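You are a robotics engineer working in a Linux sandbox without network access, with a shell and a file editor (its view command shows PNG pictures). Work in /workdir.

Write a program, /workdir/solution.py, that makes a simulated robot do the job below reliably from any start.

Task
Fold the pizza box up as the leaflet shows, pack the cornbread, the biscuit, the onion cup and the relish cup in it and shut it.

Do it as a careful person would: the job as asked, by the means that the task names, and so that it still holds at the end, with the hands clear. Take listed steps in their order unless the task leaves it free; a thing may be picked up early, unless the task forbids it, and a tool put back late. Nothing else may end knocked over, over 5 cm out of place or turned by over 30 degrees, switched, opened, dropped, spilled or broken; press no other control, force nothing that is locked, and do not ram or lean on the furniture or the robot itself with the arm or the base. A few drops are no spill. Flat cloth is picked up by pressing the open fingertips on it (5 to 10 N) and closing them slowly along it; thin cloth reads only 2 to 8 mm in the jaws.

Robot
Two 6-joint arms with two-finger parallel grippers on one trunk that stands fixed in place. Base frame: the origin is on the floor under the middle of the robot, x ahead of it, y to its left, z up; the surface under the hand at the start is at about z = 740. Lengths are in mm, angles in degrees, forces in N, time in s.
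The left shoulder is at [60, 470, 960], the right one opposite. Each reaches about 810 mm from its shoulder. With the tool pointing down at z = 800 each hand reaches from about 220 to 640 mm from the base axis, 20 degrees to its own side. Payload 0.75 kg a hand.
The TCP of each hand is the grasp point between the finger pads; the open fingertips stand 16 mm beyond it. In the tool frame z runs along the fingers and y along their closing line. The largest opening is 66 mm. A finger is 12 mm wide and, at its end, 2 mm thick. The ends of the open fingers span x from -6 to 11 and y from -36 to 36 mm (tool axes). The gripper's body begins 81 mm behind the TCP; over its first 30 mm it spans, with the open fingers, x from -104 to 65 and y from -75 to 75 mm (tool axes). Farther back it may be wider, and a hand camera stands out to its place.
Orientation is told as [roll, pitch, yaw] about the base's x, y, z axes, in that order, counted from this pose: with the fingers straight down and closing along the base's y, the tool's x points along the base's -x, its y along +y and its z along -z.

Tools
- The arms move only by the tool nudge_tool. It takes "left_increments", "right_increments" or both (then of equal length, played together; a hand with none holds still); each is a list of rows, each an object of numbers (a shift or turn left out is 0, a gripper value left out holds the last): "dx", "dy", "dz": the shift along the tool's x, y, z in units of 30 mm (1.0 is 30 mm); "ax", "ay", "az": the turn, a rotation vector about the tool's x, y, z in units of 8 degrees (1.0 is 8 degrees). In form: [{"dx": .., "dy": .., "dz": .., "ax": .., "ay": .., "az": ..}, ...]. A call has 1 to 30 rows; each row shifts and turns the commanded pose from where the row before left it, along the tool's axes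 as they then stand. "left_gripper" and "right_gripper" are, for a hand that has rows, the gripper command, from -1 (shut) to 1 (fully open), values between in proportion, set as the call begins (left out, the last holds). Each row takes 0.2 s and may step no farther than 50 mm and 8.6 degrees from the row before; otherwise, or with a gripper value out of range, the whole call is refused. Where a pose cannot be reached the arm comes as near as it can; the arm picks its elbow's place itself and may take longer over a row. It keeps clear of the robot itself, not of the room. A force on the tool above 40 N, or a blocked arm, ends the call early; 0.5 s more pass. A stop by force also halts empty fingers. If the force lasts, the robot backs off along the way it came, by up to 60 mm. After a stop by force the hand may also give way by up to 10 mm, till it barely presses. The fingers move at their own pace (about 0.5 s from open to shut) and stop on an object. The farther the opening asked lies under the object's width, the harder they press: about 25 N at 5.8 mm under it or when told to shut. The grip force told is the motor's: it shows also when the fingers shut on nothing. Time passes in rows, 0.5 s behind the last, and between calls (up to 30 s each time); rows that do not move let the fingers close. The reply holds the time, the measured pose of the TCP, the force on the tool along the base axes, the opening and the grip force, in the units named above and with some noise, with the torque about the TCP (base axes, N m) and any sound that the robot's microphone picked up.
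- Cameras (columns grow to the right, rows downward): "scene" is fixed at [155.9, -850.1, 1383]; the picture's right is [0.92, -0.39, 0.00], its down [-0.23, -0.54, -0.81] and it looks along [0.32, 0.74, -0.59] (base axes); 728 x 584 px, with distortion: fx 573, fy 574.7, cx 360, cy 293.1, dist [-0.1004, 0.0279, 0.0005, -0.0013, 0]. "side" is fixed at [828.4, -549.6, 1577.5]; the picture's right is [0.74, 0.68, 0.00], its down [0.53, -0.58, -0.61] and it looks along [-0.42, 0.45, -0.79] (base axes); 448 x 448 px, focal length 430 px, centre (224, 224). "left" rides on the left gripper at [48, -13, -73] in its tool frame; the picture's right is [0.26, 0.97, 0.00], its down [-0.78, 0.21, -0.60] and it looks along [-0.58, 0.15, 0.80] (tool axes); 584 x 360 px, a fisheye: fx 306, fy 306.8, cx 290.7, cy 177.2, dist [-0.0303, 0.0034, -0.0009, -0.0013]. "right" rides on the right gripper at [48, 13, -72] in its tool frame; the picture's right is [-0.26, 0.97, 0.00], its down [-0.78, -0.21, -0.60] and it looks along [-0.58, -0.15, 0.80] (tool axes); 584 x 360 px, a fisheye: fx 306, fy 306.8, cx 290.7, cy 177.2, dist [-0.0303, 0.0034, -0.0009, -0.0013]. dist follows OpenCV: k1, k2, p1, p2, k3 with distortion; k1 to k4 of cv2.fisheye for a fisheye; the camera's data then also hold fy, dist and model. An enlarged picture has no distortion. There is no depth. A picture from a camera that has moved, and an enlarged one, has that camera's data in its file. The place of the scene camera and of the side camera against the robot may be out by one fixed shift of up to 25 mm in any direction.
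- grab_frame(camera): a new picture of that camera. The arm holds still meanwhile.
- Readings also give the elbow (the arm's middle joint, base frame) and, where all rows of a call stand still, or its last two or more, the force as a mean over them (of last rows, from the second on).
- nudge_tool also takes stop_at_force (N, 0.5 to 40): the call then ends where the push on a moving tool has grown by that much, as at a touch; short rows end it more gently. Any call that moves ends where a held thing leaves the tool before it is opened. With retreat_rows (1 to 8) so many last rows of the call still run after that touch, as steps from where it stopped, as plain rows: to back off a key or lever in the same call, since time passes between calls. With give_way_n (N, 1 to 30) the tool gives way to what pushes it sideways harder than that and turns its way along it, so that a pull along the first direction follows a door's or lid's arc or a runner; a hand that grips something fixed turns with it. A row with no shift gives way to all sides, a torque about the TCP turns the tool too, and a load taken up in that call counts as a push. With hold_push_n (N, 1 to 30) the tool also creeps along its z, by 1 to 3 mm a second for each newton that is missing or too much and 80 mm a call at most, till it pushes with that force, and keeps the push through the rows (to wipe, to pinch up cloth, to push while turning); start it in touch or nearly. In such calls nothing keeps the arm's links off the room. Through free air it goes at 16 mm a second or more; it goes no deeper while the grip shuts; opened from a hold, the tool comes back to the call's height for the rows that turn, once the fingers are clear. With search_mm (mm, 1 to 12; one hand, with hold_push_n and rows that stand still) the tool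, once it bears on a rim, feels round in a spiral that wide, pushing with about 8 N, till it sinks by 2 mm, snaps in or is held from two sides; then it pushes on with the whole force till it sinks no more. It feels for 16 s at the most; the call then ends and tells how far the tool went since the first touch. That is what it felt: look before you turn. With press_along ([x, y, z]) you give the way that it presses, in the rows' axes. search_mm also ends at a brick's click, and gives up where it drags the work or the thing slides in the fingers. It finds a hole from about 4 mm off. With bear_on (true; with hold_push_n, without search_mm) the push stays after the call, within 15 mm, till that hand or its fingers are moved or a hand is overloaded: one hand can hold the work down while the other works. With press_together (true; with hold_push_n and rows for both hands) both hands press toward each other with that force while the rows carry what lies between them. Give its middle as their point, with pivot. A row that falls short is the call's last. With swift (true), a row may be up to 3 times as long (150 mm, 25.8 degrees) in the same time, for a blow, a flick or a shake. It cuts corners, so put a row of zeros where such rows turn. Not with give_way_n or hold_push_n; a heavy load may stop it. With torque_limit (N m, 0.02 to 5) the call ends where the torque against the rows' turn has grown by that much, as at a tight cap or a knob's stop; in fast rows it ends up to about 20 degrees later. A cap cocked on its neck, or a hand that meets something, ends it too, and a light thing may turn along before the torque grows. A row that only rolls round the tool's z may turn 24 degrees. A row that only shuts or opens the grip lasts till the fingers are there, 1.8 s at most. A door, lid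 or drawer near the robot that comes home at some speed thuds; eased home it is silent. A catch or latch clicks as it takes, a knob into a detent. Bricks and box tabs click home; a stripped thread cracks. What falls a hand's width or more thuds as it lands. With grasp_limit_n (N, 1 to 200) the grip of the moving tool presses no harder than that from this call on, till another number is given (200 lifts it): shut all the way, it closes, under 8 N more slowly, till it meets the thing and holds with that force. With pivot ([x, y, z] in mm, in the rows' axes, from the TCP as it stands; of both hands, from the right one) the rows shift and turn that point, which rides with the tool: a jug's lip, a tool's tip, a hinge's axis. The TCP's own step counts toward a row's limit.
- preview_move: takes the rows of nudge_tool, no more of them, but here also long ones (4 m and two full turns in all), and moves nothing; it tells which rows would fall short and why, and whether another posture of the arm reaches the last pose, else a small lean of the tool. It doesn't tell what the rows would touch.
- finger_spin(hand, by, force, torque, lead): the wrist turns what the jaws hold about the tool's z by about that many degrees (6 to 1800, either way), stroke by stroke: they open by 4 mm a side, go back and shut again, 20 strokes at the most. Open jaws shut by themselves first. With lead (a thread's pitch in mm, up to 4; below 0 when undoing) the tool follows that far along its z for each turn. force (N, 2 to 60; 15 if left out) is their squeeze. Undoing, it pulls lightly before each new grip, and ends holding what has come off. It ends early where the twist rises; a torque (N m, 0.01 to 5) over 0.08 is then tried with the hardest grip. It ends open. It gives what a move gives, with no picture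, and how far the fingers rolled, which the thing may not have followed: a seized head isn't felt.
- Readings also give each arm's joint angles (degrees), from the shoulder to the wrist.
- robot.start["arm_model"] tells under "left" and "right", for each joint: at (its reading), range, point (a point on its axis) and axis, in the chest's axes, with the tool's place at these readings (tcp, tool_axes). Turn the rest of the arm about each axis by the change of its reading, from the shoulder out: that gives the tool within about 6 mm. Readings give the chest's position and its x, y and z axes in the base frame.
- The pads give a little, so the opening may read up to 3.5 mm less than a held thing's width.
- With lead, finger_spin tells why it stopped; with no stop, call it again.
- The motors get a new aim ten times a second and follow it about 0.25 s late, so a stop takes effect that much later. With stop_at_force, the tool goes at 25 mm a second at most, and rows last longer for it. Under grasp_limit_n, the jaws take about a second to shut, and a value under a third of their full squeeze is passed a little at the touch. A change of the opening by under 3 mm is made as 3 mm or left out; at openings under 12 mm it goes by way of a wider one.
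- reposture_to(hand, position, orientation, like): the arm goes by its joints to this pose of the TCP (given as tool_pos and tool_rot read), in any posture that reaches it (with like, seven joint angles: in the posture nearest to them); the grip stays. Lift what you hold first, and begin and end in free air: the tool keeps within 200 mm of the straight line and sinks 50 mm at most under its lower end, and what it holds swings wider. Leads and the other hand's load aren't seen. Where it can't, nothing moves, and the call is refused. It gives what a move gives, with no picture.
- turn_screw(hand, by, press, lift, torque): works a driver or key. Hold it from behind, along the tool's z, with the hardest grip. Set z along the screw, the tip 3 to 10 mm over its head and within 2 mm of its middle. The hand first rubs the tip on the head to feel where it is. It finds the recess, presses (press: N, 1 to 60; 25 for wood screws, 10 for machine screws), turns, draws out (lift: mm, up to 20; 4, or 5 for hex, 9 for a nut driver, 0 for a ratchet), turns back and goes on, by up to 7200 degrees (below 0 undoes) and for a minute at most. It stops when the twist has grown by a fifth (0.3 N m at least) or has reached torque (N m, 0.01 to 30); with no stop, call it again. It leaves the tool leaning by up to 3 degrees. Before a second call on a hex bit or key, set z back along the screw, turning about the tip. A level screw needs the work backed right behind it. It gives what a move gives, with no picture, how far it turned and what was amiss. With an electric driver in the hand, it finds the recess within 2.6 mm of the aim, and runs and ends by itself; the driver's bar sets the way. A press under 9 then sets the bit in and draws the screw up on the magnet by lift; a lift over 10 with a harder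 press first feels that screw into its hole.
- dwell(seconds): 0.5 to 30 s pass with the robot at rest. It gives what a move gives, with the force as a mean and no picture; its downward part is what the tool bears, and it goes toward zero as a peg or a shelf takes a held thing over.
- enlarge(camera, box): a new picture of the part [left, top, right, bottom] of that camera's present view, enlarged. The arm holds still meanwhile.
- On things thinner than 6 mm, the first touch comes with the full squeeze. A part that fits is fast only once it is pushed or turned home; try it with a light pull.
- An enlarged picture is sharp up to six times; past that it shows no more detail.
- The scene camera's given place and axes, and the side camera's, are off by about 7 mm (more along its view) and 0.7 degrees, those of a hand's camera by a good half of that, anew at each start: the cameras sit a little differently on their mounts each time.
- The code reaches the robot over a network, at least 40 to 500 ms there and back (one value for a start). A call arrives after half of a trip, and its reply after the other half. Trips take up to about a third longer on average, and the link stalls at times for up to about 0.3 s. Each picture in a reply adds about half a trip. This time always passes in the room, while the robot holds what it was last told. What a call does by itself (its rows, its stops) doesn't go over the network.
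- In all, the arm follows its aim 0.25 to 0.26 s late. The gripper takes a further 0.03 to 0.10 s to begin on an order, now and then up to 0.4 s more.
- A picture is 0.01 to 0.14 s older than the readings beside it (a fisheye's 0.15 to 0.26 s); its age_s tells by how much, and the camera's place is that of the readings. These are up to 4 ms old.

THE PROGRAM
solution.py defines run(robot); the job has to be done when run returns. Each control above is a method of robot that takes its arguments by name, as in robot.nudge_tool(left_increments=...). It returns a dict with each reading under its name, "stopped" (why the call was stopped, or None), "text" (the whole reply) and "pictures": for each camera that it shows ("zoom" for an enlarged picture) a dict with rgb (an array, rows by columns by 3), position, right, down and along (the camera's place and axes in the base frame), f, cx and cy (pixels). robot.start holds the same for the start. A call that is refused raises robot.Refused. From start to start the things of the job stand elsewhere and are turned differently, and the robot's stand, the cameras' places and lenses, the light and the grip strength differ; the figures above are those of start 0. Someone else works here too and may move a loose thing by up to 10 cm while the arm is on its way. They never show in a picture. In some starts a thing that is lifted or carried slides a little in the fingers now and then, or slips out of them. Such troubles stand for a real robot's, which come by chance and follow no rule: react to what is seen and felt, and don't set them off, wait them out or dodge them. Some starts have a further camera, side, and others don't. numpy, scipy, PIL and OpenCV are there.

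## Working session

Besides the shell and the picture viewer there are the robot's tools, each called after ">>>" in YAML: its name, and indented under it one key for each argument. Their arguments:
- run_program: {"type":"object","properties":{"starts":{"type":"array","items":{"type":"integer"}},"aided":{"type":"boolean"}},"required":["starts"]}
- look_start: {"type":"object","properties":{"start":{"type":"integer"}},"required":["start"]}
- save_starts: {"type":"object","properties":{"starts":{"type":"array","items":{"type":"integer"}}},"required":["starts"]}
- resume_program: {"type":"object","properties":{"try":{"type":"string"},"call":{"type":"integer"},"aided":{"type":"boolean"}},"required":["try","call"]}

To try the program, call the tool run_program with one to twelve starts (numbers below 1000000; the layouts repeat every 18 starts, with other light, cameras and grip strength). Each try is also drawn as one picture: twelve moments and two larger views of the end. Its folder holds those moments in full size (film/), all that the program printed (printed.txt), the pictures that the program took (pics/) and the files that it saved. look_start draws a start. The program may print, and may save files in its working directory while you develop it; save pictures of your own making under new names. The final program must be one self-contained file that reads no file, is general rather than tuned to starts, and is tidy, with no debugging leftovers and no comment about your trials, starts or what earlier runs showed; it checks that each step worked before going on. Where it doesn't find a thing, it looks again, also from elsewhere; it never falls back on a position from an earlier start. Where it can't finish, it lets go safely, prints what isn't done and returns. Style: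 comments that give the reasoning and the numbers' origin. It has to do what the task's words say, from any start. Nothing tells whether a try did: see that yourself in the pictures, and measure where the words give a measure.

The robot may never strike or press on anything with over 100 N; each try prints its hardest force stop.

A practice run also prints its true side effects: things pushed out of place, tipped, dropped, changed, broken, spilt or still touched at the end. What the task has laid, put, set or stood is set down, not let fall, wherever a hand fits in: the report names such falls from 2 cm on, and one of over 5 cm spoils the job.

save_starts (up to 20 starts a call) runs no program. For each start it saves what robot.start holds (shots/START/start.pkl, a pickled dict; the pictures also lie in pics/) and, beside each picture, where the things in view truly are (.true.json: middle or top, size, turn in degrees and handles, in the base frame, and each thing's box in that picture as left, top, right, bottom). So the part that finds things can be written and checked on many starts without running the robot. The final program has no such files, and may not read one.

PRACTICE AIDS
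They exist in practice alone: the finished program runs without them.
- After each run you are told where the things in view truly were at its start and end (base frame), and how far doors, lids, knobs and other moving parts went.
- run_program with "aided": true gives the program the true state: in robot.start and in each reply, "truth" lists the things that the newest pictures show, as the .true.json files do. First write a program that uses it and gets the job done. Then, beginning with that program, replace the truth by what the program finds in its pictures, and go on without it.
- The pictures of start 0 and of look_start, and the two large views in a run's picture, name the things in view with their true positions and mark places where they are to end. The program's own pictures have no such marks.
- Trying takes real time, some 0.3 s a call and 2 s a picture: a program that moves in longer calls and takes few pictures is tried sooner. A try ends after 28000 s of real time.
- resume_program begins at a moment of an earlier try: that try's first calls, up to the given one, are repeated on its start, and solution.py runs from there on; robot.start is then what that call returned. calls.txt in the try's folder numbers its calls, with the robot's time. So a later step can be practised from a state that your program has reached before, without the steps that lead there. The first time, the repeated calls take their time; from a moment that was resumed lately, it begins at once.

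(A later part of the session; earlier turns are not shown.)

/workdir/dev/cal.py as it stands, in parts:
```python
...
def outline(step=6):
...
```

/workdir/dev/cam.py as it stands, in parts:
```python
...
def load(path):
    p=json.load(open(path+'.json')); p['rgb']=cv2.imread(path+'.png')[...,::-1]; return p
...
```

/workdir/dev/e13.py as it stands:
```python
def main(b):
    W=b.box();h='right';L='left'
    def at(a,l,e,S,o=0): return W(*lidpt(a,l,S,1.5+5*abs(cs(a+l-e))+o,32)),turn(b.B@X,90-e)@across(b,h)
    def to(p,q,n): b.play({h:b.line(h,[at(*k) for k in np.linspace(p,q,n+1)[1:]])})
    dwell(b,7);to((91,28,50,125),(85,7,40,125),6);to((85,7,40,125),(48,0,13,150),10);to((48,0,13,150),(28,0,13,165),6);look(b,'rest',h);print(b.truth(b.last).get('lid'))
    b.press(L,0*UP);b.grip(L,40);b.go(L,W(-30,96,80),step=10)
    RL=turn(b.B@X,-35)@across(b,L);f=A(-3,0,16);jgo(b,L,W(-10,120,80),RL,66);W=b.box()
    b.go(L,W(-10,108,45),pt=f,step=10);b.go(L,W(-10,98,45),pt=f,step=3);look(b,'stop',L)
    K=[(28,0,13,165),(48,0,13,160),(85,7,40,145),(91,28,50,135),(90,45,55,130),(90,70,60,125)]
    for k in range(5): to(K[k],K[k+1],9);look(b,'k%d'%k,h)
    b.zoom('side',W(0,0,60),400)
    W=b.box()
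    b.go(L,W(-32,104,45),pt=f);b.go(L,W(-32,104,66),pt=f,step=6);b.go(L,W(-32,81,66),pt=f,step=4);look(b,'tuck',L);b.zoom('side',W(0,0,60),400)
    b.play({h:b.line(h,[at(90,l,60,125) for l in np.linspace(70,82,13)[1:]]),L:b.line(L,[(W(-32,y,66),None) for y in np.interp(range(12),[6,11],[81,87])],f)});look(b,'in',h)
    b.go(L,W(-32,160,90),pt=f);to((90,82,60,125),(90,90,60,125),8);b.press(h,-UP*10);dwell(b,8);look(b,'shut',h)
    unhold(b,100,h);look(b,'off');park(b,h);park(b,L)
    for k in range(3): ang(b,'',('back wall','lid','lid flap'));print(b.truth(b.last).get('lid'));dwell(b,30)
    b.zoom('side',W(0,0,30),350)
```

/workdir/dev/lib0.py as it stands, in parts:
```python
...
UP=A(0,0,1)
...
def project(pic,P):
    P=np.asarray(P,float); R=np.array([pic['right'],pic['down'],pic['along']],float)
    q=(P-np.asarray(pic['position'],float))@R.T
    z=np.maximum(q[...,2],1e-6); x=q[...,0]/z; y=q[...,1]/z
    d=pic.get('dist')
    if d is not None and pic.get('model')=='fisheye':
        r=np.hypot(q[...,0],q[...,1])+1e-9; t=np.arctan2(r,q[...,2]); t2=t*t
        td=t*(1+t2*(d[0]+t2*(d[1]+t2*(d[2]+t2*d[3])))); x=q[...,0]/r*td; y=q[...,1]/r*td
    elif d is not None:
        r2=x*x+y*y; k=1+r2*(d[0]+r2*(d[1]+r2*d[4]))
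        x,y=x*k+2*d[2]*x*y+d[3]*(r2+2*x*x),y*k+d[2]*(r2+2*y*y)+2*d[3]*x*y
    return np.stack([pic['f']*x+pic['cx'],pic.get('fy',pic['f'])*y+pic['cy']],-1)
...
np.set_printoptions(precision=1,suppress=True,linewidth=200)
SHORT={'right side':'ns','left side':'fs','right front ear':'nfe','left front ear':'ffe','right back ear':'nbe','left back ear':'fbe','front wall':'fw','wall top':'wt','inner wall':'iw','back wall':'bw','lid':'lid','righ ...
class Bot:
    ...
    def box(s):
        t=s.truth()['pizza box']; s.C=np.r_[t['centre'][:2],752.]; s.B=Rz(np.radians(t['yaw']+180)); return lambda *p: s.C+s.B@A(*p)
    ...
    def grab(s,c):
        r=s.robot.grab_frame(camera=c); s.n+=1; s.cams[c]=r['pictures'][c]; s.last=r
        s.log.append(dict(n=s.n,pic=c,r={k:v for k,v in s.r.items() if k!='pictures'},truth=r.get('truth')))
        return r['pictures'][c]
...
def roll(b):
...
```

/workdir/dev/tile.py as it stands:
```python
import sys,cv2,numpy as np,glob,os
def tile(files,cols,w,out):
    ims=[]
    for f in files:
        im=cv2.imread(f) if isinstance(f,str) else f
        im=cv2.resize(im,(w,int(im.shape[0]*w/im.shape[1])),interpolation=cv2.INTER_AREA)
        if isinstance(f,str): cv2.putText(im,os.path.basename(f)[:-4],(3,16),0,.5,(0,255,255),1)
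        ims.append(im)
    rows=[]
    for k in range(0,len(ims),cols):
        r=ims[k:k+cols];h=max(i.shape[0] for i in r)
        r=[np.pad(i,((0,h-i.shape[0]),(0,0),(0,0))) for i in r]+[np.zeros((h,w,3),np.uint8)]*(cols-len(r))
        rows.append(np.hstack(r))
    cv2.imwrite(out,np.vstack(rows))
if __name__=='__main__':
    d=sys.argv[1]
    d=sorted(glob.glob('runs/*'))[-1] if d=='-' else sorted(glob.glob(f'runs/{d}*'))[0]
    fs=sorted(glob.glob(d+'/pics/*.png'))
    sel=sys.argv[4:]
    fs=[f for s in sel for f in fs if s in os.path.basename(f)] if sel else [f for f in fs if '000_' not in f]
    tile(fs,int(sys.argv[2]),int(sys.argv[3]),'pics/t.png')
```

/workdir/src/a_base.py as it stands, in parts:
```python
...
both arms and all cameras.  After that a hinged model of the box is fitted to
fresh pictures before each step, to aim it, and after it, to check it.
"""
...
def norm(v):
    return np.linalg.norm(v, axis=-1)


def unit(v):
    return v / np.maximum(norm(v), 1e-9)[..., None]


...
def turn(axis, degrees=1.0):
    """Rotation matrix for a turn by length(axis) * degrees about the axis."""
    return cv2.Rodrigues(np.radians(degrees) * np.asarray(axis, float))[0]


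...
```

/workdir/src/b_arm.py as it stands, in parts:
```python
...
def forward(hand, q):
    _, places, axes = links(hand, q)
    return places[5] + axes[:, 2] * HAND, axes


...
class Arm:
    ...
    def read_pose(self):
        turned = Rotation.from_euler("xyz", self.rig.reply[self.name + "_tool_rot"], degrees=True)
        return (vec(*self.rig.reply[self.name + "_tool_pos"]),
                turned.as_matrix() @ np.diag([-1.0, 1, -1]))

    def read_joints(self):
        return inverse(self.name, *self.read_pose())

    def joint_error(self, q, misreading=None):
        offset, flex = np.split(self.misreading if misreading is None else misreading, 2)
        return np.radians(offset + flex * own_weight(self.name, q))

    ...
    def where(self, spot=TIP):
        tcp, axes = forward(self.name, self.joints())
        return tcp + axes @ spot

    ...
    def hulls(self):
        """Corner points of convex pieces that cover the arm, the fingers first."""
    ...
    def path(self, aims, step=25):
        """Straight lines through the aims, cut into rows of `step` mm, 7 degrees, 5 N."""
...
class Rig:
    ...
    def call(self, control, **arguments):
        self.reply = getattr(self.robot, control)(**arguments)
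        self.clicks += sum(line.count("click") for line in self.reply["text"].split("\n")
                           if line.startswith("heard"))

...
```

```bash
cd /workdir && cat > src/c_vision.py <<'E'
# --------------------------------------------------------------- box model

# The blank as measured in enlarged pictures.  Box axes: the origin lies under
# the middle of the base, x points away from the robot, y toward the front wall.
CARD = 3.0
HALF_WIDTH, HALF_LENGTH = 91.5, 96.5  # base, crease to crease
WALL, WALL_TOP, LID, WING_HINGE = 53.3, 6.6, 182.0, 86.3
NEAR, FAR, FRONT, BACK = -1, 1, 1, -1
SIDE_NAME = {NEAR: "near", FAR: "far"}
END_NAME = {FRONT: "front", BACK: "back"}

Panel = namedtuple("Panel", "name parent hinge outward outline")


def blank_panels():
    def symmetric(*half):
        return list(half) + [(-x, y) for x, y in half[::-1]]

    panels = [
        Panel("base", None, ZERO, X, symmetric((91.5, -96.7), (91.5, 96.5))),
        Panel("front wall", "base", 96.5 * Y, Y, symmetric((93, 96.5), (93, 149.6))),
        Panel("wall top", "front wall", 149.6 * Y, Y, symmetric((90, 149.6), (90, 156.2))),
        Panel("inner wall", "wall top", 156.2 * Y, Y, symmetric(
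            (89.5, 156.2), (86, 208), (69, 208), (65, 210.5), (37, 210.5), (33, 208))),
        Panel("back wall", "base", -96.7 * Y, -Y, symmetric((93, -150), (93, -96.7))),
        Panel("lid", "back wall", -150 * Y, -Y, symmetric((86.5, -332), (86.5, -150))),
        Panel("lid flap", "lid", -332 * Y, -Y, symmetric((70.5, -378), (83, -332)))]
    for s, side in SIDE_NAME.items():
        def mirrored(points, e=1):
            return [(s * x, e * y) for x, y in points][::s * e]

        panels.append(Panel(side + " side", "base", s * HALF_WIDTH * X, s * X, mirrored(
            [(91.5, -93.5), (145, -93.5), (145, 93.5), (91.5, 93.5)])))
        panels.append(Panel(side + " wing", "lid", s * WING_HINGE * X, s * X, mirrored(
            [(86.5, -328), (133.2, -309), (133.2, -204), (124, -187), (115, -173), (105, -163),
             (98, -158), (86.5, -156)])))
        for e, end in END_NAME.items():
            panels.append(Panel(f"{side} {end} ear", side + " side", e * 93 * Y, e * Y, mirrored(
                [(94, 93.5), (143.5, 93.5), (143.5, 133), (133, 153), (94, 153)], e)))
    return panels


PANELS = blank_panels()
PANEL_INDEX = {panel.name: k for k, panel in enumerate(PANELS)}


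def draw_blank():
    """Points every 5 mm round each panel (panel, place, way), and a map of which
    panel lies where on the blank, in half millimetres from (-200, -400)."""
    owner, places, ways = [], [], []
    chart = np.full((1400, 800), -1, np.int16)
    for k, panel in enumerate(PANELS):
        corners = np.array([(x, y, CARD / 2) for x, y in panel.outline])
        cv2.fillPoly(chart, [np.int32(np.round(2 * (corners[:, :2] + (200, 400))))], k)
        for a, b in zip(corners, np.roll(corners, -1, 0)):
            count = int(norm(b - a) / 5)
            for i in range(count):
                owner.append(k)
                places.append(a + (b - a) * (i + 0.5) / count)
                ways.append(unit(b - a))
    return np.array(owner), np.array(places), np.array(ways), chart


EDGE_OWNER, EDGE_PLACE, EDGE_WAY, BLANK_CHART = draw_blank()


class Box:
    """The box's place (3 numbers), its roll, pitch and yaw, and each crease's angle."""
    SIZE = 5 + len(PANELS)

    def __init__(self, values):
        self.values = np.array(values, float)

    def __getitem__(self, crease):
        return self.values[5 + PANEL_INDEX[crease]]

    def __setitem__(self, crease, angle):
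        self.values[5 + PANEL_INDEX[crease]] = angle

    @property
    def origin(self):
        return self.values[:3]

    @property
    def axes(self):
        return turn(UP, self.values[5]) @ turn(Y, self.values[4]) @ turn(X, self.values[3])

    def at(self, *point):
        return self.origin + self.axes @ vec(*point)

    def placed(self):
        """For each panel the turn and shift that take the flat blank to where it is."""
        turns, shifts = [self.axes], [self.origin]
        for panel in PANELS[1:]:
            k, hinge = PANEL_INDEX[panel.parent], panel.hinge + UP * CARD / 2
            fold = turn((panel.outward[1], -panel.outward[0], 0), self[panel.name])
            turns.append(turns[k] @ fold)
            shifts.append(shifts[k] + turns[k] @ (hinge - fold @ hinge))
        return np.array(turns), np.array(shifts)

    def points(self, owner, flat):
        turns, shifts = self.placed()
        return np.einsum("nij,nj->ni", turns[owner], flat) + shifts[owner]

    def first_hit(self, eye, targets):
        """Distance to the first panel on each line of sight, and that panel's index."""
        rays, hits = unit(targets - eye), []
        for k, (axes, shift) in enumerate(zip(*self.placed())):
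            start, ways = (eye - shift) @ axes, rays @ axes
            reach = (CARD / 2 - start[2]) / (ways[:, 2] + 1e-12)
            cell = np.clip(2 * (start[:2] + ways[:, :2] * reach[:, None] + (200, 400)) + 0.5,
                           0, (799, 1399)).astype(int)
            hit = (BLANK_CHART[cell[:, 1], cell[:, 0]] == k) & (reach > 0)
            hits.append(np.where(hit, reach, np.inf))
        return np.min(hits, 0), np.argmin(hits, 0)


# ------------------------------------------------------------------ seeing

# The contour of the box as one camera sees it: for each point its panel, its place
# on the blank and in the room, the way out of the card, and whether it is part of
# the outline (True) or has more card behind it.
Contour = namedtuple("Contour", "owner flat points outward outline")


def sample(image, pixels):
    pixels = np.float32(pixels).reshape(len(pixels), -1, 2)
    return cv2.remap(image, pixels, None, cv2.INTER_LINEAR) if pixels.size else pixels[..., 0]


class View:
    """A fresh picture with its camera."""

    def __init__(self, rig, camera):
        rig.call("grab_frame", camera=camera)
        self.camera, self.picture = camera, rig.reply["pictures"][camera]
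        self.place = vec(*self.picture["position"])
        self.axes = np.array([self.picture[k] for k in ("right", "down", "along")], float).T
        self.arm = rig.arms.get(camera)
        if self.arm:
            tcp, axes = self.arm.read_pose()
            self.joints = self.arm.read_joints()
            self.place, self.axes = axes.T @ (self.place - tcp), axes.T @ self.axes
        self.hulls = [hull for arm in rig.arms.values()
                      for hull in arm.hulls()[:2 if arm is self.arm else None]]
        rgb = cv2.GaussianBlur(np.float32(self.picture["rgb"]), (0, 0), 0.8) + 10
        self.shade = np.log(rgb.mean(-1))
        # Card is redder than the board, or, where it glares white, brighter.
        self.kraft = np.log(rgb[..., 0]) - 0.7 * np.log(rgb[..., 2])

    def corrected(self, error, jitter):
        """The camera's true place and axes, given the errors of its mount (6 numbers)
        and its arm (12 more), and this one picture's own."""
        place, axes = self.place + error[:3], turn(error[3:6]) @ self.axes
        if self.arm:
            tcp, tool = forward(self.camera,
                                self.joints + self.arm.joint_error(self.joints, error[6:]))
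            place, axes = tcp + tool @ place, tool @ axes
        return place + jitter[:3], turn(jitter[3:6]) @ axes

    def settle(self, pose):
        """Take this pose for the camera, and mask what the robot covers in the picture."""
        self.pose = pose
        clear = np.zeros(self.shade.shape, np.uint8)
        clear[4:-4, 4:-4] = 1
        for hull in self.hulls:
            share = np.linspace(0, 0.5, 5)[:, None, None, None]  # a fisheye bends straight edges
            points = (hull * share + hull[:, None] * (1 - share)).reshape(-1, 3)
            points = points[unit(points - pose[0]) @ pose[1][:, 2] > 0.25]
            if len(points) > 2:
                cv2.fillConvexPoly(clear, cv2.convexHull(np.int32(self.project(points))), 0)
        self.clear = np.float32(clear)

    def project(self, points, pose=None):
        place, axes = pose or self.pose
        x, y, z = np.moveaxis((points - place) @ axes, -1, 0)
        lens, off_axis = self.picture, np.hypot(x, y) + 1e-9
        k = lens.get("dist")
        if lens.get("model") == "fisheye":
            angle = np.minimum(np.arctan2(off_axis, z), 1.45)
            scale = angle * np.polyval([k[3], k[2], k[1], k[0], 1], angle ** 2) / off_axis
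            x, y = x * scale, y * scale
        else:
            z = np.maximum(z, off_axis / 2)  # keeps what is far out of view, out of view
            x, y = x / z, y / z
            if k is not None:
                r2 = x * x + y * y
                scale = np.polyval([k[4], k[1], k[0], 1], r2)
                x, y = (x * scale + 2 * k[2] * x * y + k[3] * (r2 + 2 * x * x),
                        y * scale + 2 * k[3] * x * y + k[2] * (r2 + 2 * y * y))
        return np.stack([lens["f"] * x + lens["cx"],
                         lens.get("fy", lens["f"]) * y + lens["cy"]], -1)

    def contour(self, box):
        eye, (turns, _) = self.pose[0], box.placed()
        points = box.points(EDGE_OWNER, EDGE_PLACE)
        along = np.einsum("nij,nj->ni", turns[EDGE_OWNER], EDGE_WAY)
        normal = turns[EDGE_OWNER, :, 2]
        across = np.cross(along, unit(points - eye))
        outward = unit(across) * np.sign(dot(across, np.cross(along, normal)))[:, None]
        # Of a cut edge's two rims, the contour is the one farther out in the picture.
        rim = np.sign(dot(outward, normal))[:, None] * CARD / 2
        points = points + rim * normal
        distance = norm(points - eye)
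        beyond, behind = box.first_hit(eye, points + 2.5 * outward)
        hidden = np.minimum(beyond, box.first_hit(eye, points - 2.5 * outward)[0] + 8) < distance - 6
        runs_on = (beyond < distance + 12) & (np.abs(dot(turns[behind, :, 2], normal)) > cos(25))
        keep = (~hidden & ~runs_on & (norm(across) > 0.25)
                & (sample(self.clear, self.project(points))[:, 0] > 0.99))
        return Contour(EDGE_OWNER[keep], (EDGE_PLACE + rim * UP)[keep], points[keep],
                       outward[keep], np.isinf(beyond[keep]))

    def edges(self, contour, reach):
        """The picture's edge for each contour point, sought within about `reach` mm.

        Gives its pixel, its normal, how far off it lies and how clear it is (0 to 1)."""
        pixels = self.project(contour.points)
        normal = self.project(contour.points + contour.outward) - pixels
        radius = np.clip(reach * norm(normal), 1.5, 40)[:, None]
        normal = unit(normal)
        span = int(2 * radius.max(initial=1)) + 4
        offsets = np.arange(-span, span + 1.0)
        line = pixels[:, None] + normal[:, None] * offsets[:, None]
        kraft, shade, clear = (sample(m, line) for m in (self.kraft, self.shade, self.clear))
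        # Against the board, kraft falls by about 0.5; between panels only the shade changes.
        fall, change = kraft[:, :-2] - kraft[:, 2:], np.abs(shade[:, :-2] - shade[:, 2:])
        slope = np.where(contour.outline[:, None], fall / 0.2 + change / 1.2, change / 0.25)
        before, here, after, offsets = slope[:, :-2], slope[:, 1:-1], slope[:, 2:], offsets[2:-2]
        strength = np.tanh(here) * (here > np.maximum(before, after)) * (clear[:, 4:] > 0.99)
        best = (np.arange(len(pixels)),
                np.argmax(strength * np.exp(-0.5 * (offsets / radius) ** 2), 1))
        off = offsets[best[1]] + np.clip(
            (after - before)[best] / (4 * here - 2 * before - 2 * after + 1e-6)[best], -0.5, 0.5)
        clarity = np.clip(strength[best] - 0.1, 0, 1) * (np.abs(off) < 2 * radius[:, 0])
        return pixels + normal * off[:, None], normal, off / radius[:, 0], clarity

    def contrast(self, contour, moves, margin):
        """How card-like it is just inside the outline and how unlike just outside,
        summed, for each of several (turn, shifts) of the whole contour."""
        points, out = contour.points[contour.outline][::3], contour.outward[contour.outline][::3]
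        scores = []
        for axes, shifts in moves:
            pair = [self.project((points + side * margin * out) @ axes.T + shifts[:, None])
                    for side in (-1, 1)]
            step = np.clip(sample(self.kraft, pair[0]) - sample(self.kraft, pair[1]), -0.4, 0.4)
            scores.append((step * sample(self.clear, pair[0]) * sample(self.clear, pair[1])).sum(1))
        return np.array(scores) / 0.4


# How far things may be from what is told (one standard deviation, mm and degrees).
FIXED_MOUNT = vec(15, 15, 15, 0.8, 0.8, 0.8)
HAND_MOUNT = vec(4, 4, 4, 0.4, 0.4, 0.4)
ARM_MISREADING = vec(1, 1, 1, 2.5, 2.5, 2.5, 0, 0.15, 0.2, 0.5, 0.5, 0)
# What no calibration explains in a single picture: its pose, and blur's
# widening of the card (pixels).
JITTER = {True: vec(0.6, 0.6, 0.6, 0.12, 0.12, 0.12, 0.5),
          False: vec(0.3, 0.3, 0.3, 0.01, 0.01, 0.01, 0.5)}


class Eyes:
    """Fits the box model, and at first the cameras' and arms' errors, to pictures."""

    def __init__(self, rig):
        self.rig = rig
        self.errors = {camera: np.zeros(6) for camera in rig.fixed_cameras}
        self.errors.update({hand: np.zeros(18) for hand in rig.arms})

    def view(self, camera):
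        view = View(self.rig, camera)
        view.settle(view.corrected(self.errors[camera], np.zeros(6)))
        return view

    def search(self, views, box, reach, yaw_reach, pitch):
        """The box, slid and turned on a grid to where its outline stands out best."""
        grid = np.arange(-reach, reach + 1.0, pitch)
        shifts = np.array([(x, y, 0) for x in grid for y in grid])
        yaws = np.arange(-yaw_reach, yaw_reach + 0.1, pitch / 3)
        moves = [(turn(UP, a), box.origin - turn(UP, a) @ box.origin + shifts) for a in yaws]
        scores = sum(view.contrast(view.contour(box), moves, pitch) for view in views)
        i, j = np.unravel_index(scores.argmax(), scores.shape)
        found = Box(box.values)
        found.values[[0, 1, 2, 5]] += np.r_[shifts[j], yaws[i]]
        return found, scores.max()

    def agreement(self, views, box):
        """For each panel, how much of its contour lies on edges, and how much is in view."""
        met, seen = np.zeros((2, len(PANELS)))
        for view in views:
            contour = view.contour(box)
            _, _, off, clarity = view.edges(contour, 1.5)
            np.add.at(met, contour.owner, np.minimum(1, 3 * clarity) * np.exp(-0.5 * off ** 2))
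            np.add.at(seen, contour.owner, 1)
        return met, seen

    def fit(self, views, box, doubt, reaches, calibrate=False):
        """Draw the model's contours onto the pictures' edges, seeking ever nearer.

        `doubt` is the standard deviation of each of the box's values beforehand; the
        fitted box comes back with what is left of it."""
        parts = {"box": (box.values, doubt)}
        for camera, error in self.errors.items():
            spread = np.r_[HAND_MOUNT, ARM_MISREADING] if camera in SHOULDER else FIXED_MOUNT
            parts[camera] = error, spread * calibrate
        parts.update({view: (np.zeros(7), JITTER[bool(view.arm)]) for view in views})
        prior, spread = (np.concatenate(column) for column in zip(*parts.values()))
        slots = dict(zip(parts, np.split(np.arange(len(prior)),
                                         np.cumsum([len(p) for p, _ in parts.values()]))))
        x, free = prior.copy(), np.flatnonzero(spread)

        def pose(view, x):
            return view.corrected(x[slots[view.camera]], x[slots[view]])

        for reach in reaches:
            slopes, misses, weights, scales = [], [], [], []
            for view in views:
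                view.settle(pose(view, x))
                contour = view.contour(Box(x[slots["box"]]))
                pixels, normal, _, clarity = view.edges(contour, reach)

                def miss(x):
                    points = Box(x[slots["box"]]).points(contour.owner, contour.flat)
                    return (dot(view.project(points, pose(view, x)) - pixels, normal)
                            + x[slots[view][6]] * contour.outline)

                misses.append(miss(x))
                slope = np.zeros((len(pixels), len(x)))
                for k in np.r_[slots["box"], slots[view.camera], slots[view]]:
                    if spread[k]:
                        slope[:, k] = (miss(x + 0.01 * (np.arange(len(x)) == k)) - misses[-1]) / 0.01
                slopes.append(slope[:, free] * spread[free])
                # Edges between panels are too many to tell apart from afar.
                weights.append(clarity * (contour.outline | (reach <= 4)))
                size = norm(view.project(contour.points + contour.outward)
                            - view.project(contour.points))
                scales.append(np.maximum(0.7, 0.4 * reach * size))
            slope, miss, weight, scale = map(np.concatenate, (slopes, misses, weights, scales))
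            start = now = (x - prior)[free] / spread[free]
            for _ in range(6):  # reweighting (Cauchy) sheds the edges of other things
                left = miss + slope @ (now - start)
                pull = slope.T * weight / (scale ** 2 + left ** 2)
                firmness = pull @ slope + np.eye(len(free))
                now = now - np.linalg.solve(firmness, pull @ left + now)
            x[free] = prior[free] + now * spread[free]
        for view in views:
            view.settle(pose(view, x))
        if calibrate:
            self.errors = {camera: x[slots[camera]] for camera in self.errors}
        spread[free] *= np.sqrt(np.diag(np.linalg.inv(firmness)))
        return Box(x[slots["box"]]), Box(spread[slots["box"]])


E
cat > dev/off.py <<'E'
"""offline helpers"""
import sys,glob,pickle,json,os,time
sys.path.insert(0,'/workdir/dev')
for f in sorted(glob.glob('/workdir/src/*.py')): exec(compile(open(f).read(),f,'exec'))
from tile import tile
np.set_printoptions(precision=1,suppress=True,linewidth=200)
class Still:
    def __init__(s,start): s.start=start
    def grab_frame(s,camera): return s.start
def truth(n):
    T={}
    for f in glob.glob(f'/workdir/shots/{n}/pics/*.true.json'):
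        for t in json.load(open(f))['things']: T[t['name']]=t
    return T
def overlay(v,box,z=2,crop=True):
    im=cv2.resize(np.uint8(v.picture['rgb'][...,::-1]*(.6+.4*v.clear[...,None])),None,fx=z,fy=z,interpolation=cv2.INTER_CUBIC)
    c=v.contour(box);P=(v.project(c.points)+.5)*z-.5
    for p,o in zip(P,c.outline): cv2.circle(im,tuple(np.int32(p*16)),24,(0,255,0) if o else (255,0,255),-1,cv2.LINE_AA,4)
    if crop and len(P)>5:
        m=(P.min(0)+P.max(0))/2;h=max(np.ptp(P[:,0])/2,np.ptp(P[:,1])/1.4)+25
        im=cv2.getRectSubPix(im,(int(2*h),int(1.4*h)),tuple(map(float,m)))
    return im
E
cat > /tmp/t1.py <<'E'
exec(open('/workdir/dev/off.py').read())
ims=[]
for n in range(18):
    rig=Rig(Still(pickle.load(open(f'shots/{n}/start.pkl','rb'))));e=Eyes(rig);T=truth(n)['pizza box'];t0=time.time()
    V=[e.view(c) for c in rig.fixed_cameras]
    b=Box(np.r_[450,-100,752,np.zeros(Box.SIZE-3)])
    r=[e.search([v],b,225,20,15) for v in V];b=max(r,key=lambda a:a[1])[0];t1=time.time()
    V+=[e.view(c) for c in SHOULDER]
    d=np.zeros(Box.SIZE);d[[0,1,2,5]]=30,30,3,5
    b2,sd=e.fit(V,b,d,(25,15,8,4,2,1.5),True);m,s=e.agreement(V,b2)
    print(n,T['centre'],T['yaw'],[(a.values[[0,1,5]],int(s)) for a,s in r],b2.values[[0,1,2,5]],'%.2f'%(m.sum()/s.sum()),'%.1f %.1f'%(t1-t0,time.time()-t1))
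    if n in(1,9,15): ims+=[overlay(v,b2) for v in V]
tile(ims,4,480,'pics/t.png')
E
python3 /tmp/t1.py
```

```text
0 [452.0, -150.0, 753.0] -179.0 [(array([ 450., -160.,    0.]), 100), (array([ 435., -145.,    0.]), 106)] [ 448.6 -154.9  753.2    0.3] 0.97 0.2 0.4
1 [438.0, -76.0, 753.0] 180.0 [(array([435., -70.,   0.]), 87), (array([420., -85.,   0.]), 97)] [434.6 -75.7 753.   -0.5] 0.95 0.2 0.4
2 [446.0, -103.0, 753.0] -179.0 [(array([ 420., -115.,    5.]), 48), (array([ 435., -130.,    0.]), 102)] [ 443.  -101.8  754.2    1.7] 0.96 0.2 0.5
3 [449.0, -138.0, 753.0] 180.0 [(array([ 465., -115.,    0.]), 97), (array([ 465., -100.,    0.]), 98)] [ 455.9 -137.6  752.3    0. ] 0.94 0.3 0.5
4 [494.0, -171.0, 753.0] -179.0 [(array([ 465., -190.,    0.]), 103), (array([ 495., -175.,    0.]), 25)] [ 463.5 -214.2  752.9    1.4] 0.68 0.2 0.5
5 [495.0, -56.0, 753.0] -180.0 [(array([480., -70.,   0.]), 106), (array([510., -55.,   0.]), 68)] [498.4 -54.1 753.3   0.8] 0.96 0.2 0.4
6 [449.0, -159.0, 753.0] 179.0 [(array([ 420., -160.,    0.]), 103), (array([ 420., -145.,    0.]), 69)] [ 449.2 -158.4  753.5   -0.6] 0.96 0.2 0.4Traceback (most recent call last):
  File "/tmp/t1.py", line 10, in <module>
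    b2,sd=e.fit(V,b,d,(25,15,8,4,2,1.5),True);m,s=e.agreement(V,b2)
          ~~~~~^^^^^^^^^^^^^^^^^^^^^^^^^^^^^^
  File "/workdir/src/c_vision.py", line 318, in fit
    pixels, normal, _, clarity = view.edges(contour, reach)
                                 ~~~~~~~~~~^^^^^^^^^^^^^^^^
  File "/workdir/src/c_vision.py", line 224, in edges
    kraft, shade, clear = (sample(m, line) for m in (self.kraft, self.shade, self.clear))
    ^^^^^^^^^^^^^^^^^^^
  File "/workdir/src/c_vision.py", line 224, in <genexpr>
    kraft, shade, clear = (sample(m, line) for m in (self.kraft, self.shade, self.clear))
                           ~~~~~~^^^^^^^^^
  File "/workdir/src/c_vision.py", line 127, in sample
    pixels = np.float32(pixels).reshape(len(pixels), -1, 2)
ValueError: cannot reshape array of size 0 into shape (0,newaxis,2)
```

View /workdir/pics/t.png

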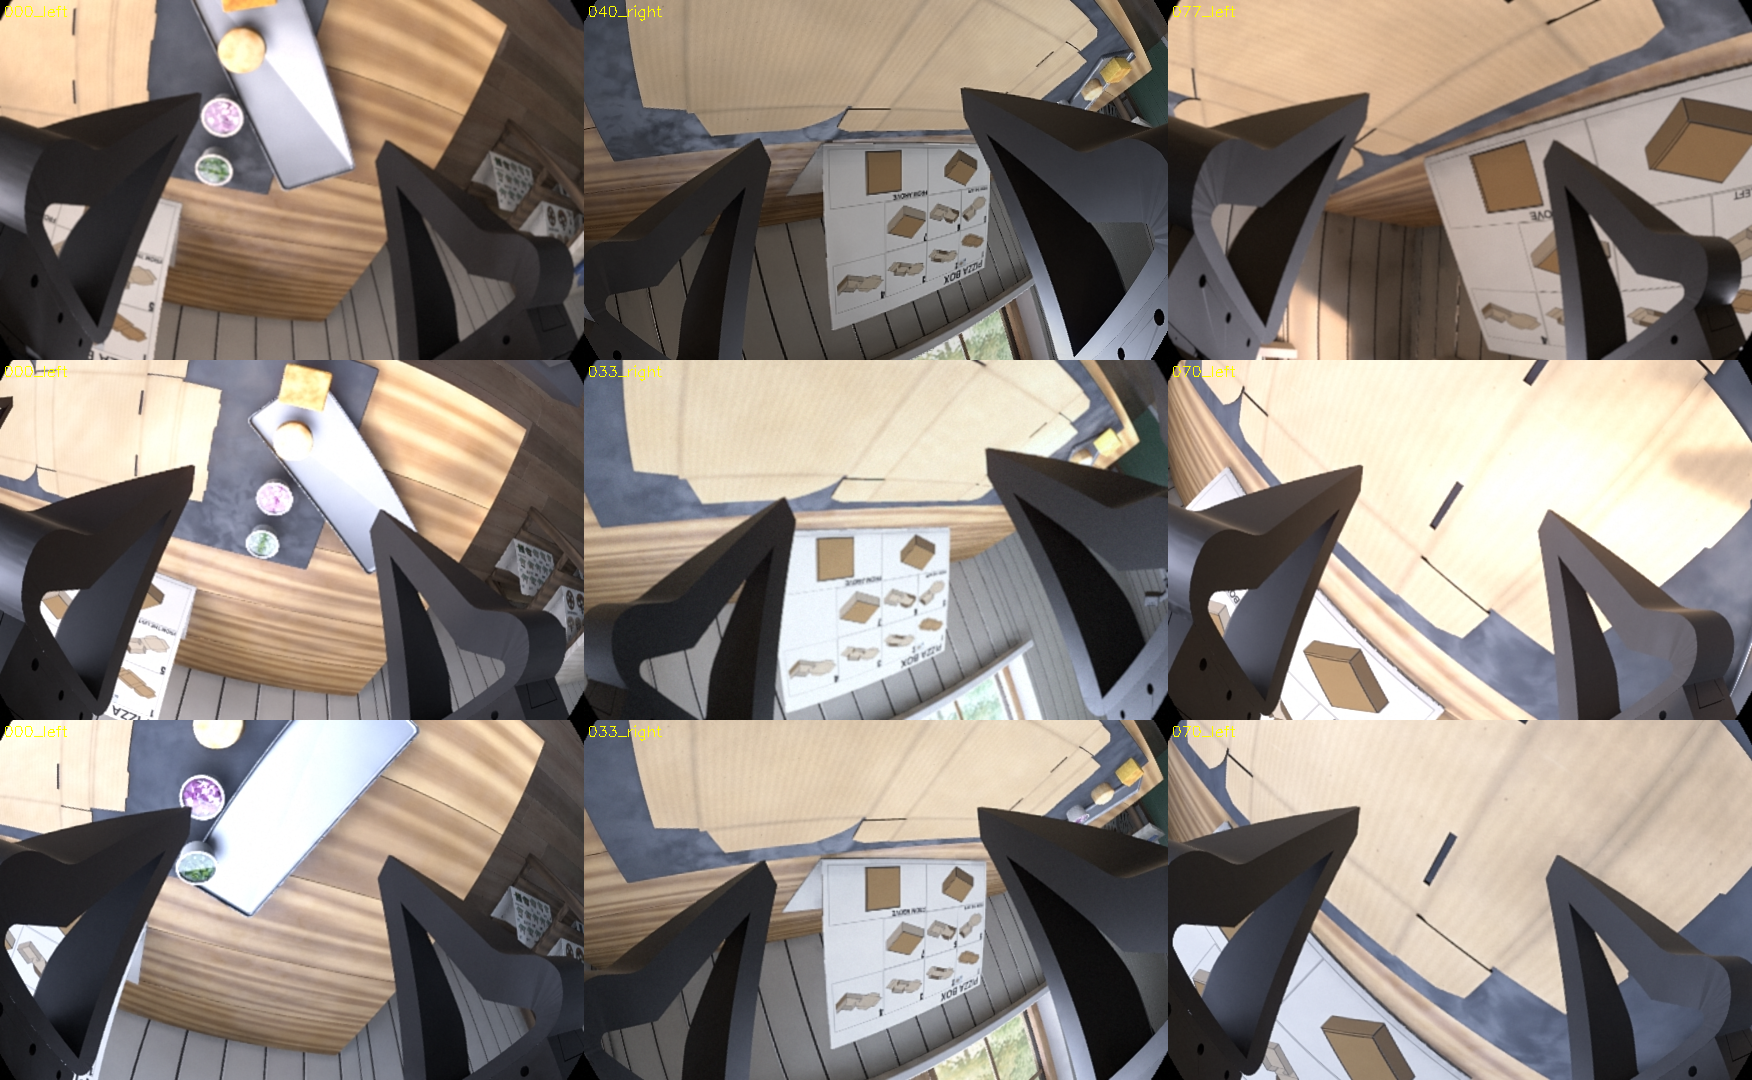

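```bash
cd /workdir && python3 - <<'E'
s=open('src/c_vision.py').read()
s=s.replace('''    pixels = np.float32(pixels).reshape(len(pixels), -1, 2)
''','''    """The image's values at rows of pixels."""
    pixels = np.float32(pixels)
''').replace("sample(self.clear, self.project(points))[:, 0] > 0.99","sample(self.clear, self.project(points[None]))[0] > 0.99")
s=s.replace('''        self.arm = rig.arms.get(camera)
''','''        self.arm, self.jitter = rig.arms.get(camera), np.zeros(7)
''').replace('''        x, free = prior.copy(), np.flatnonzero(spread)
''','''        x, free = prior.copy(), np.flatnonzero(spread)
        for view in views:
            x[slots[view]] = view.jitter
''')
open('src/c_vision.py','w').write(s)
s=open('/tmp/t1.py').read()
s=s.replace("    d=np.zeros","    for v in V: v.jitter[:3]=b.origin-e.search([v],b,60,0,10)[0].origin\n    d=np.zeros").replace("(25,15","(15,15")
open('/tmp/t1.py','w').write(s)
E
python3 /tmp/t1.py
```

```text
0 [452.0, -150.0, 753.0] -179.0 [(array([ 450., -160.,    0.]), 100), (array([ 435., -145.,    0.]), 106)] [ 448.6 -154.9  753.2    0.3] 0.97 0.2 0.4
1 [438.0, -76.0, 753.0] 180.0 [(array([435., -70.,   0.]), 87), (array([420., -85.,   0.]), 97)] [434.6 -75.7 753.   -0.5] 0.95 0.2 0.5
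2 [446.0, -103.0, 753.0] -179.0 [(array([ 420., -115.,    5.]), 48), (array([ 435., -130.,    0.]), 102)] [ 443.  -101.8  754.2    1.7] 0.96 0.2 0.4
3 [449.0, -138.0, 753.0] 180.0 [(array([ 465., -115.,    0.]), 97), (array([ 465., -100.,    0.]), 98)] [ 455.9 -137.6  752.3    0. ] 0.94 0.2 0.5
4 [494.0, -171.0, 753.0] -179.0 [(array([ 465., -190.,    0.]), 103), (array([ 495., -175.,    0.]), 25)] [ 492.8 -172.2  753.3    1.8] 0.95 0.2 0.4
5 [495.0, -56.0, 753.0] -180.0 [(array([480., -70.,   0.]), 106), (array([510., -55.,   0.]), 68)] [498.5 -54.2 753.3   0.8] 0.96 0.2 0.5
6 [449.0, -159.0, 753.0] 179.0 [(array([ 420., -160.,    0.]), 103), (array([ 420., -145.,    0.]), 69)] [ 449.3 -158.4  753.5   -0.6] 0.96 0.2 0.5
7 [445.0, -137.0, 753.0] 179.0 [(array([ 465., -175.,    0.]), 90), (array([ 465., -145.,    0.]), 61)] [ 459.2 -149.6  752.5   -0.4] 0.95 0.2 0.4
8 [441.0, -55.0, 753.0] 179.0 [(array([435., -85.,   0.]), 89), (array([450., -55.,   0.]), 103)] [446.  -56.5 753.4  -0.3] 0.94 0.3 0.5
9 [450.0, -177.0, 753.0] -176.0 [(array([ 450., -160.,    5.]), 86), (array([ 450., -175.,    5.]), 92)] [ 449.6 -178.3  751.6    3.9] 0.93 0.3 0.5
10 [447.0, -79.0, 753.0] 179.0 [(array([ 435., -100.,    0.]), 102), (array([435., -85.,   0.]), 54)] [442.9 -77.4 753.4  -1.3] 0.93 0.2 0.4
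11 [494.0, -31.0, 753.0] 179.0 [(array([495., -25.,   0.]), 82), (array([510., -10.,   0.]), 91)] [498.8 -31.4 751.7  -1.2] 0.95 0.2 0.4
12 [408.0, -102.0, 754.0] 180.0 [(array([ 435., -100.,    0.]), 102), (array([ 420., -100.,   -5.]), 19)] [ 412.5 -101.   753.     0.2] 0.97 0.2 0.4
13 [444.0, -143.0, 754.0] -180.0 [(array([ 450., -175.,    0.]), 104), (array([ 450., -190.,    0.]), 100)] [ 451.9 -153.3  754.2    0.1] 0.95 0.2 0.5
14 [441.0, -165.0, 753.0] 179.0 [(array([ 435., -130.,    0.]), 105), (array([ 435., -160.,    0.]), 63)] [ 439.1 -161.3  752.3   -0.5] 0.96 0.2 0.4
15 [448.0, -87.0, 753.0] 179.0 [(array([435., -85.,   0.]), 89), (array([435., -70.,   0.]), 102)] [440.2 -75.3 752.8  -1. ] 0.97 0.3 0.5
16 [447.0, -47.0, 753.0] -179.0 [(array([435., -55.,   0.]), 98), (array([435., -40.,   0.]), 42)] [445.3 -44.1 752.3   0.7] 0.95 0.2 0.5
17 [440.0, -195.0, 753.0] -180.0 [(array([ 420., -190.,    0.]), 106), (array([ 435., -205.,    0.]), 80)] [ 434.8 -196.9  753.     0.2] 0.96 0.2 0.5
```

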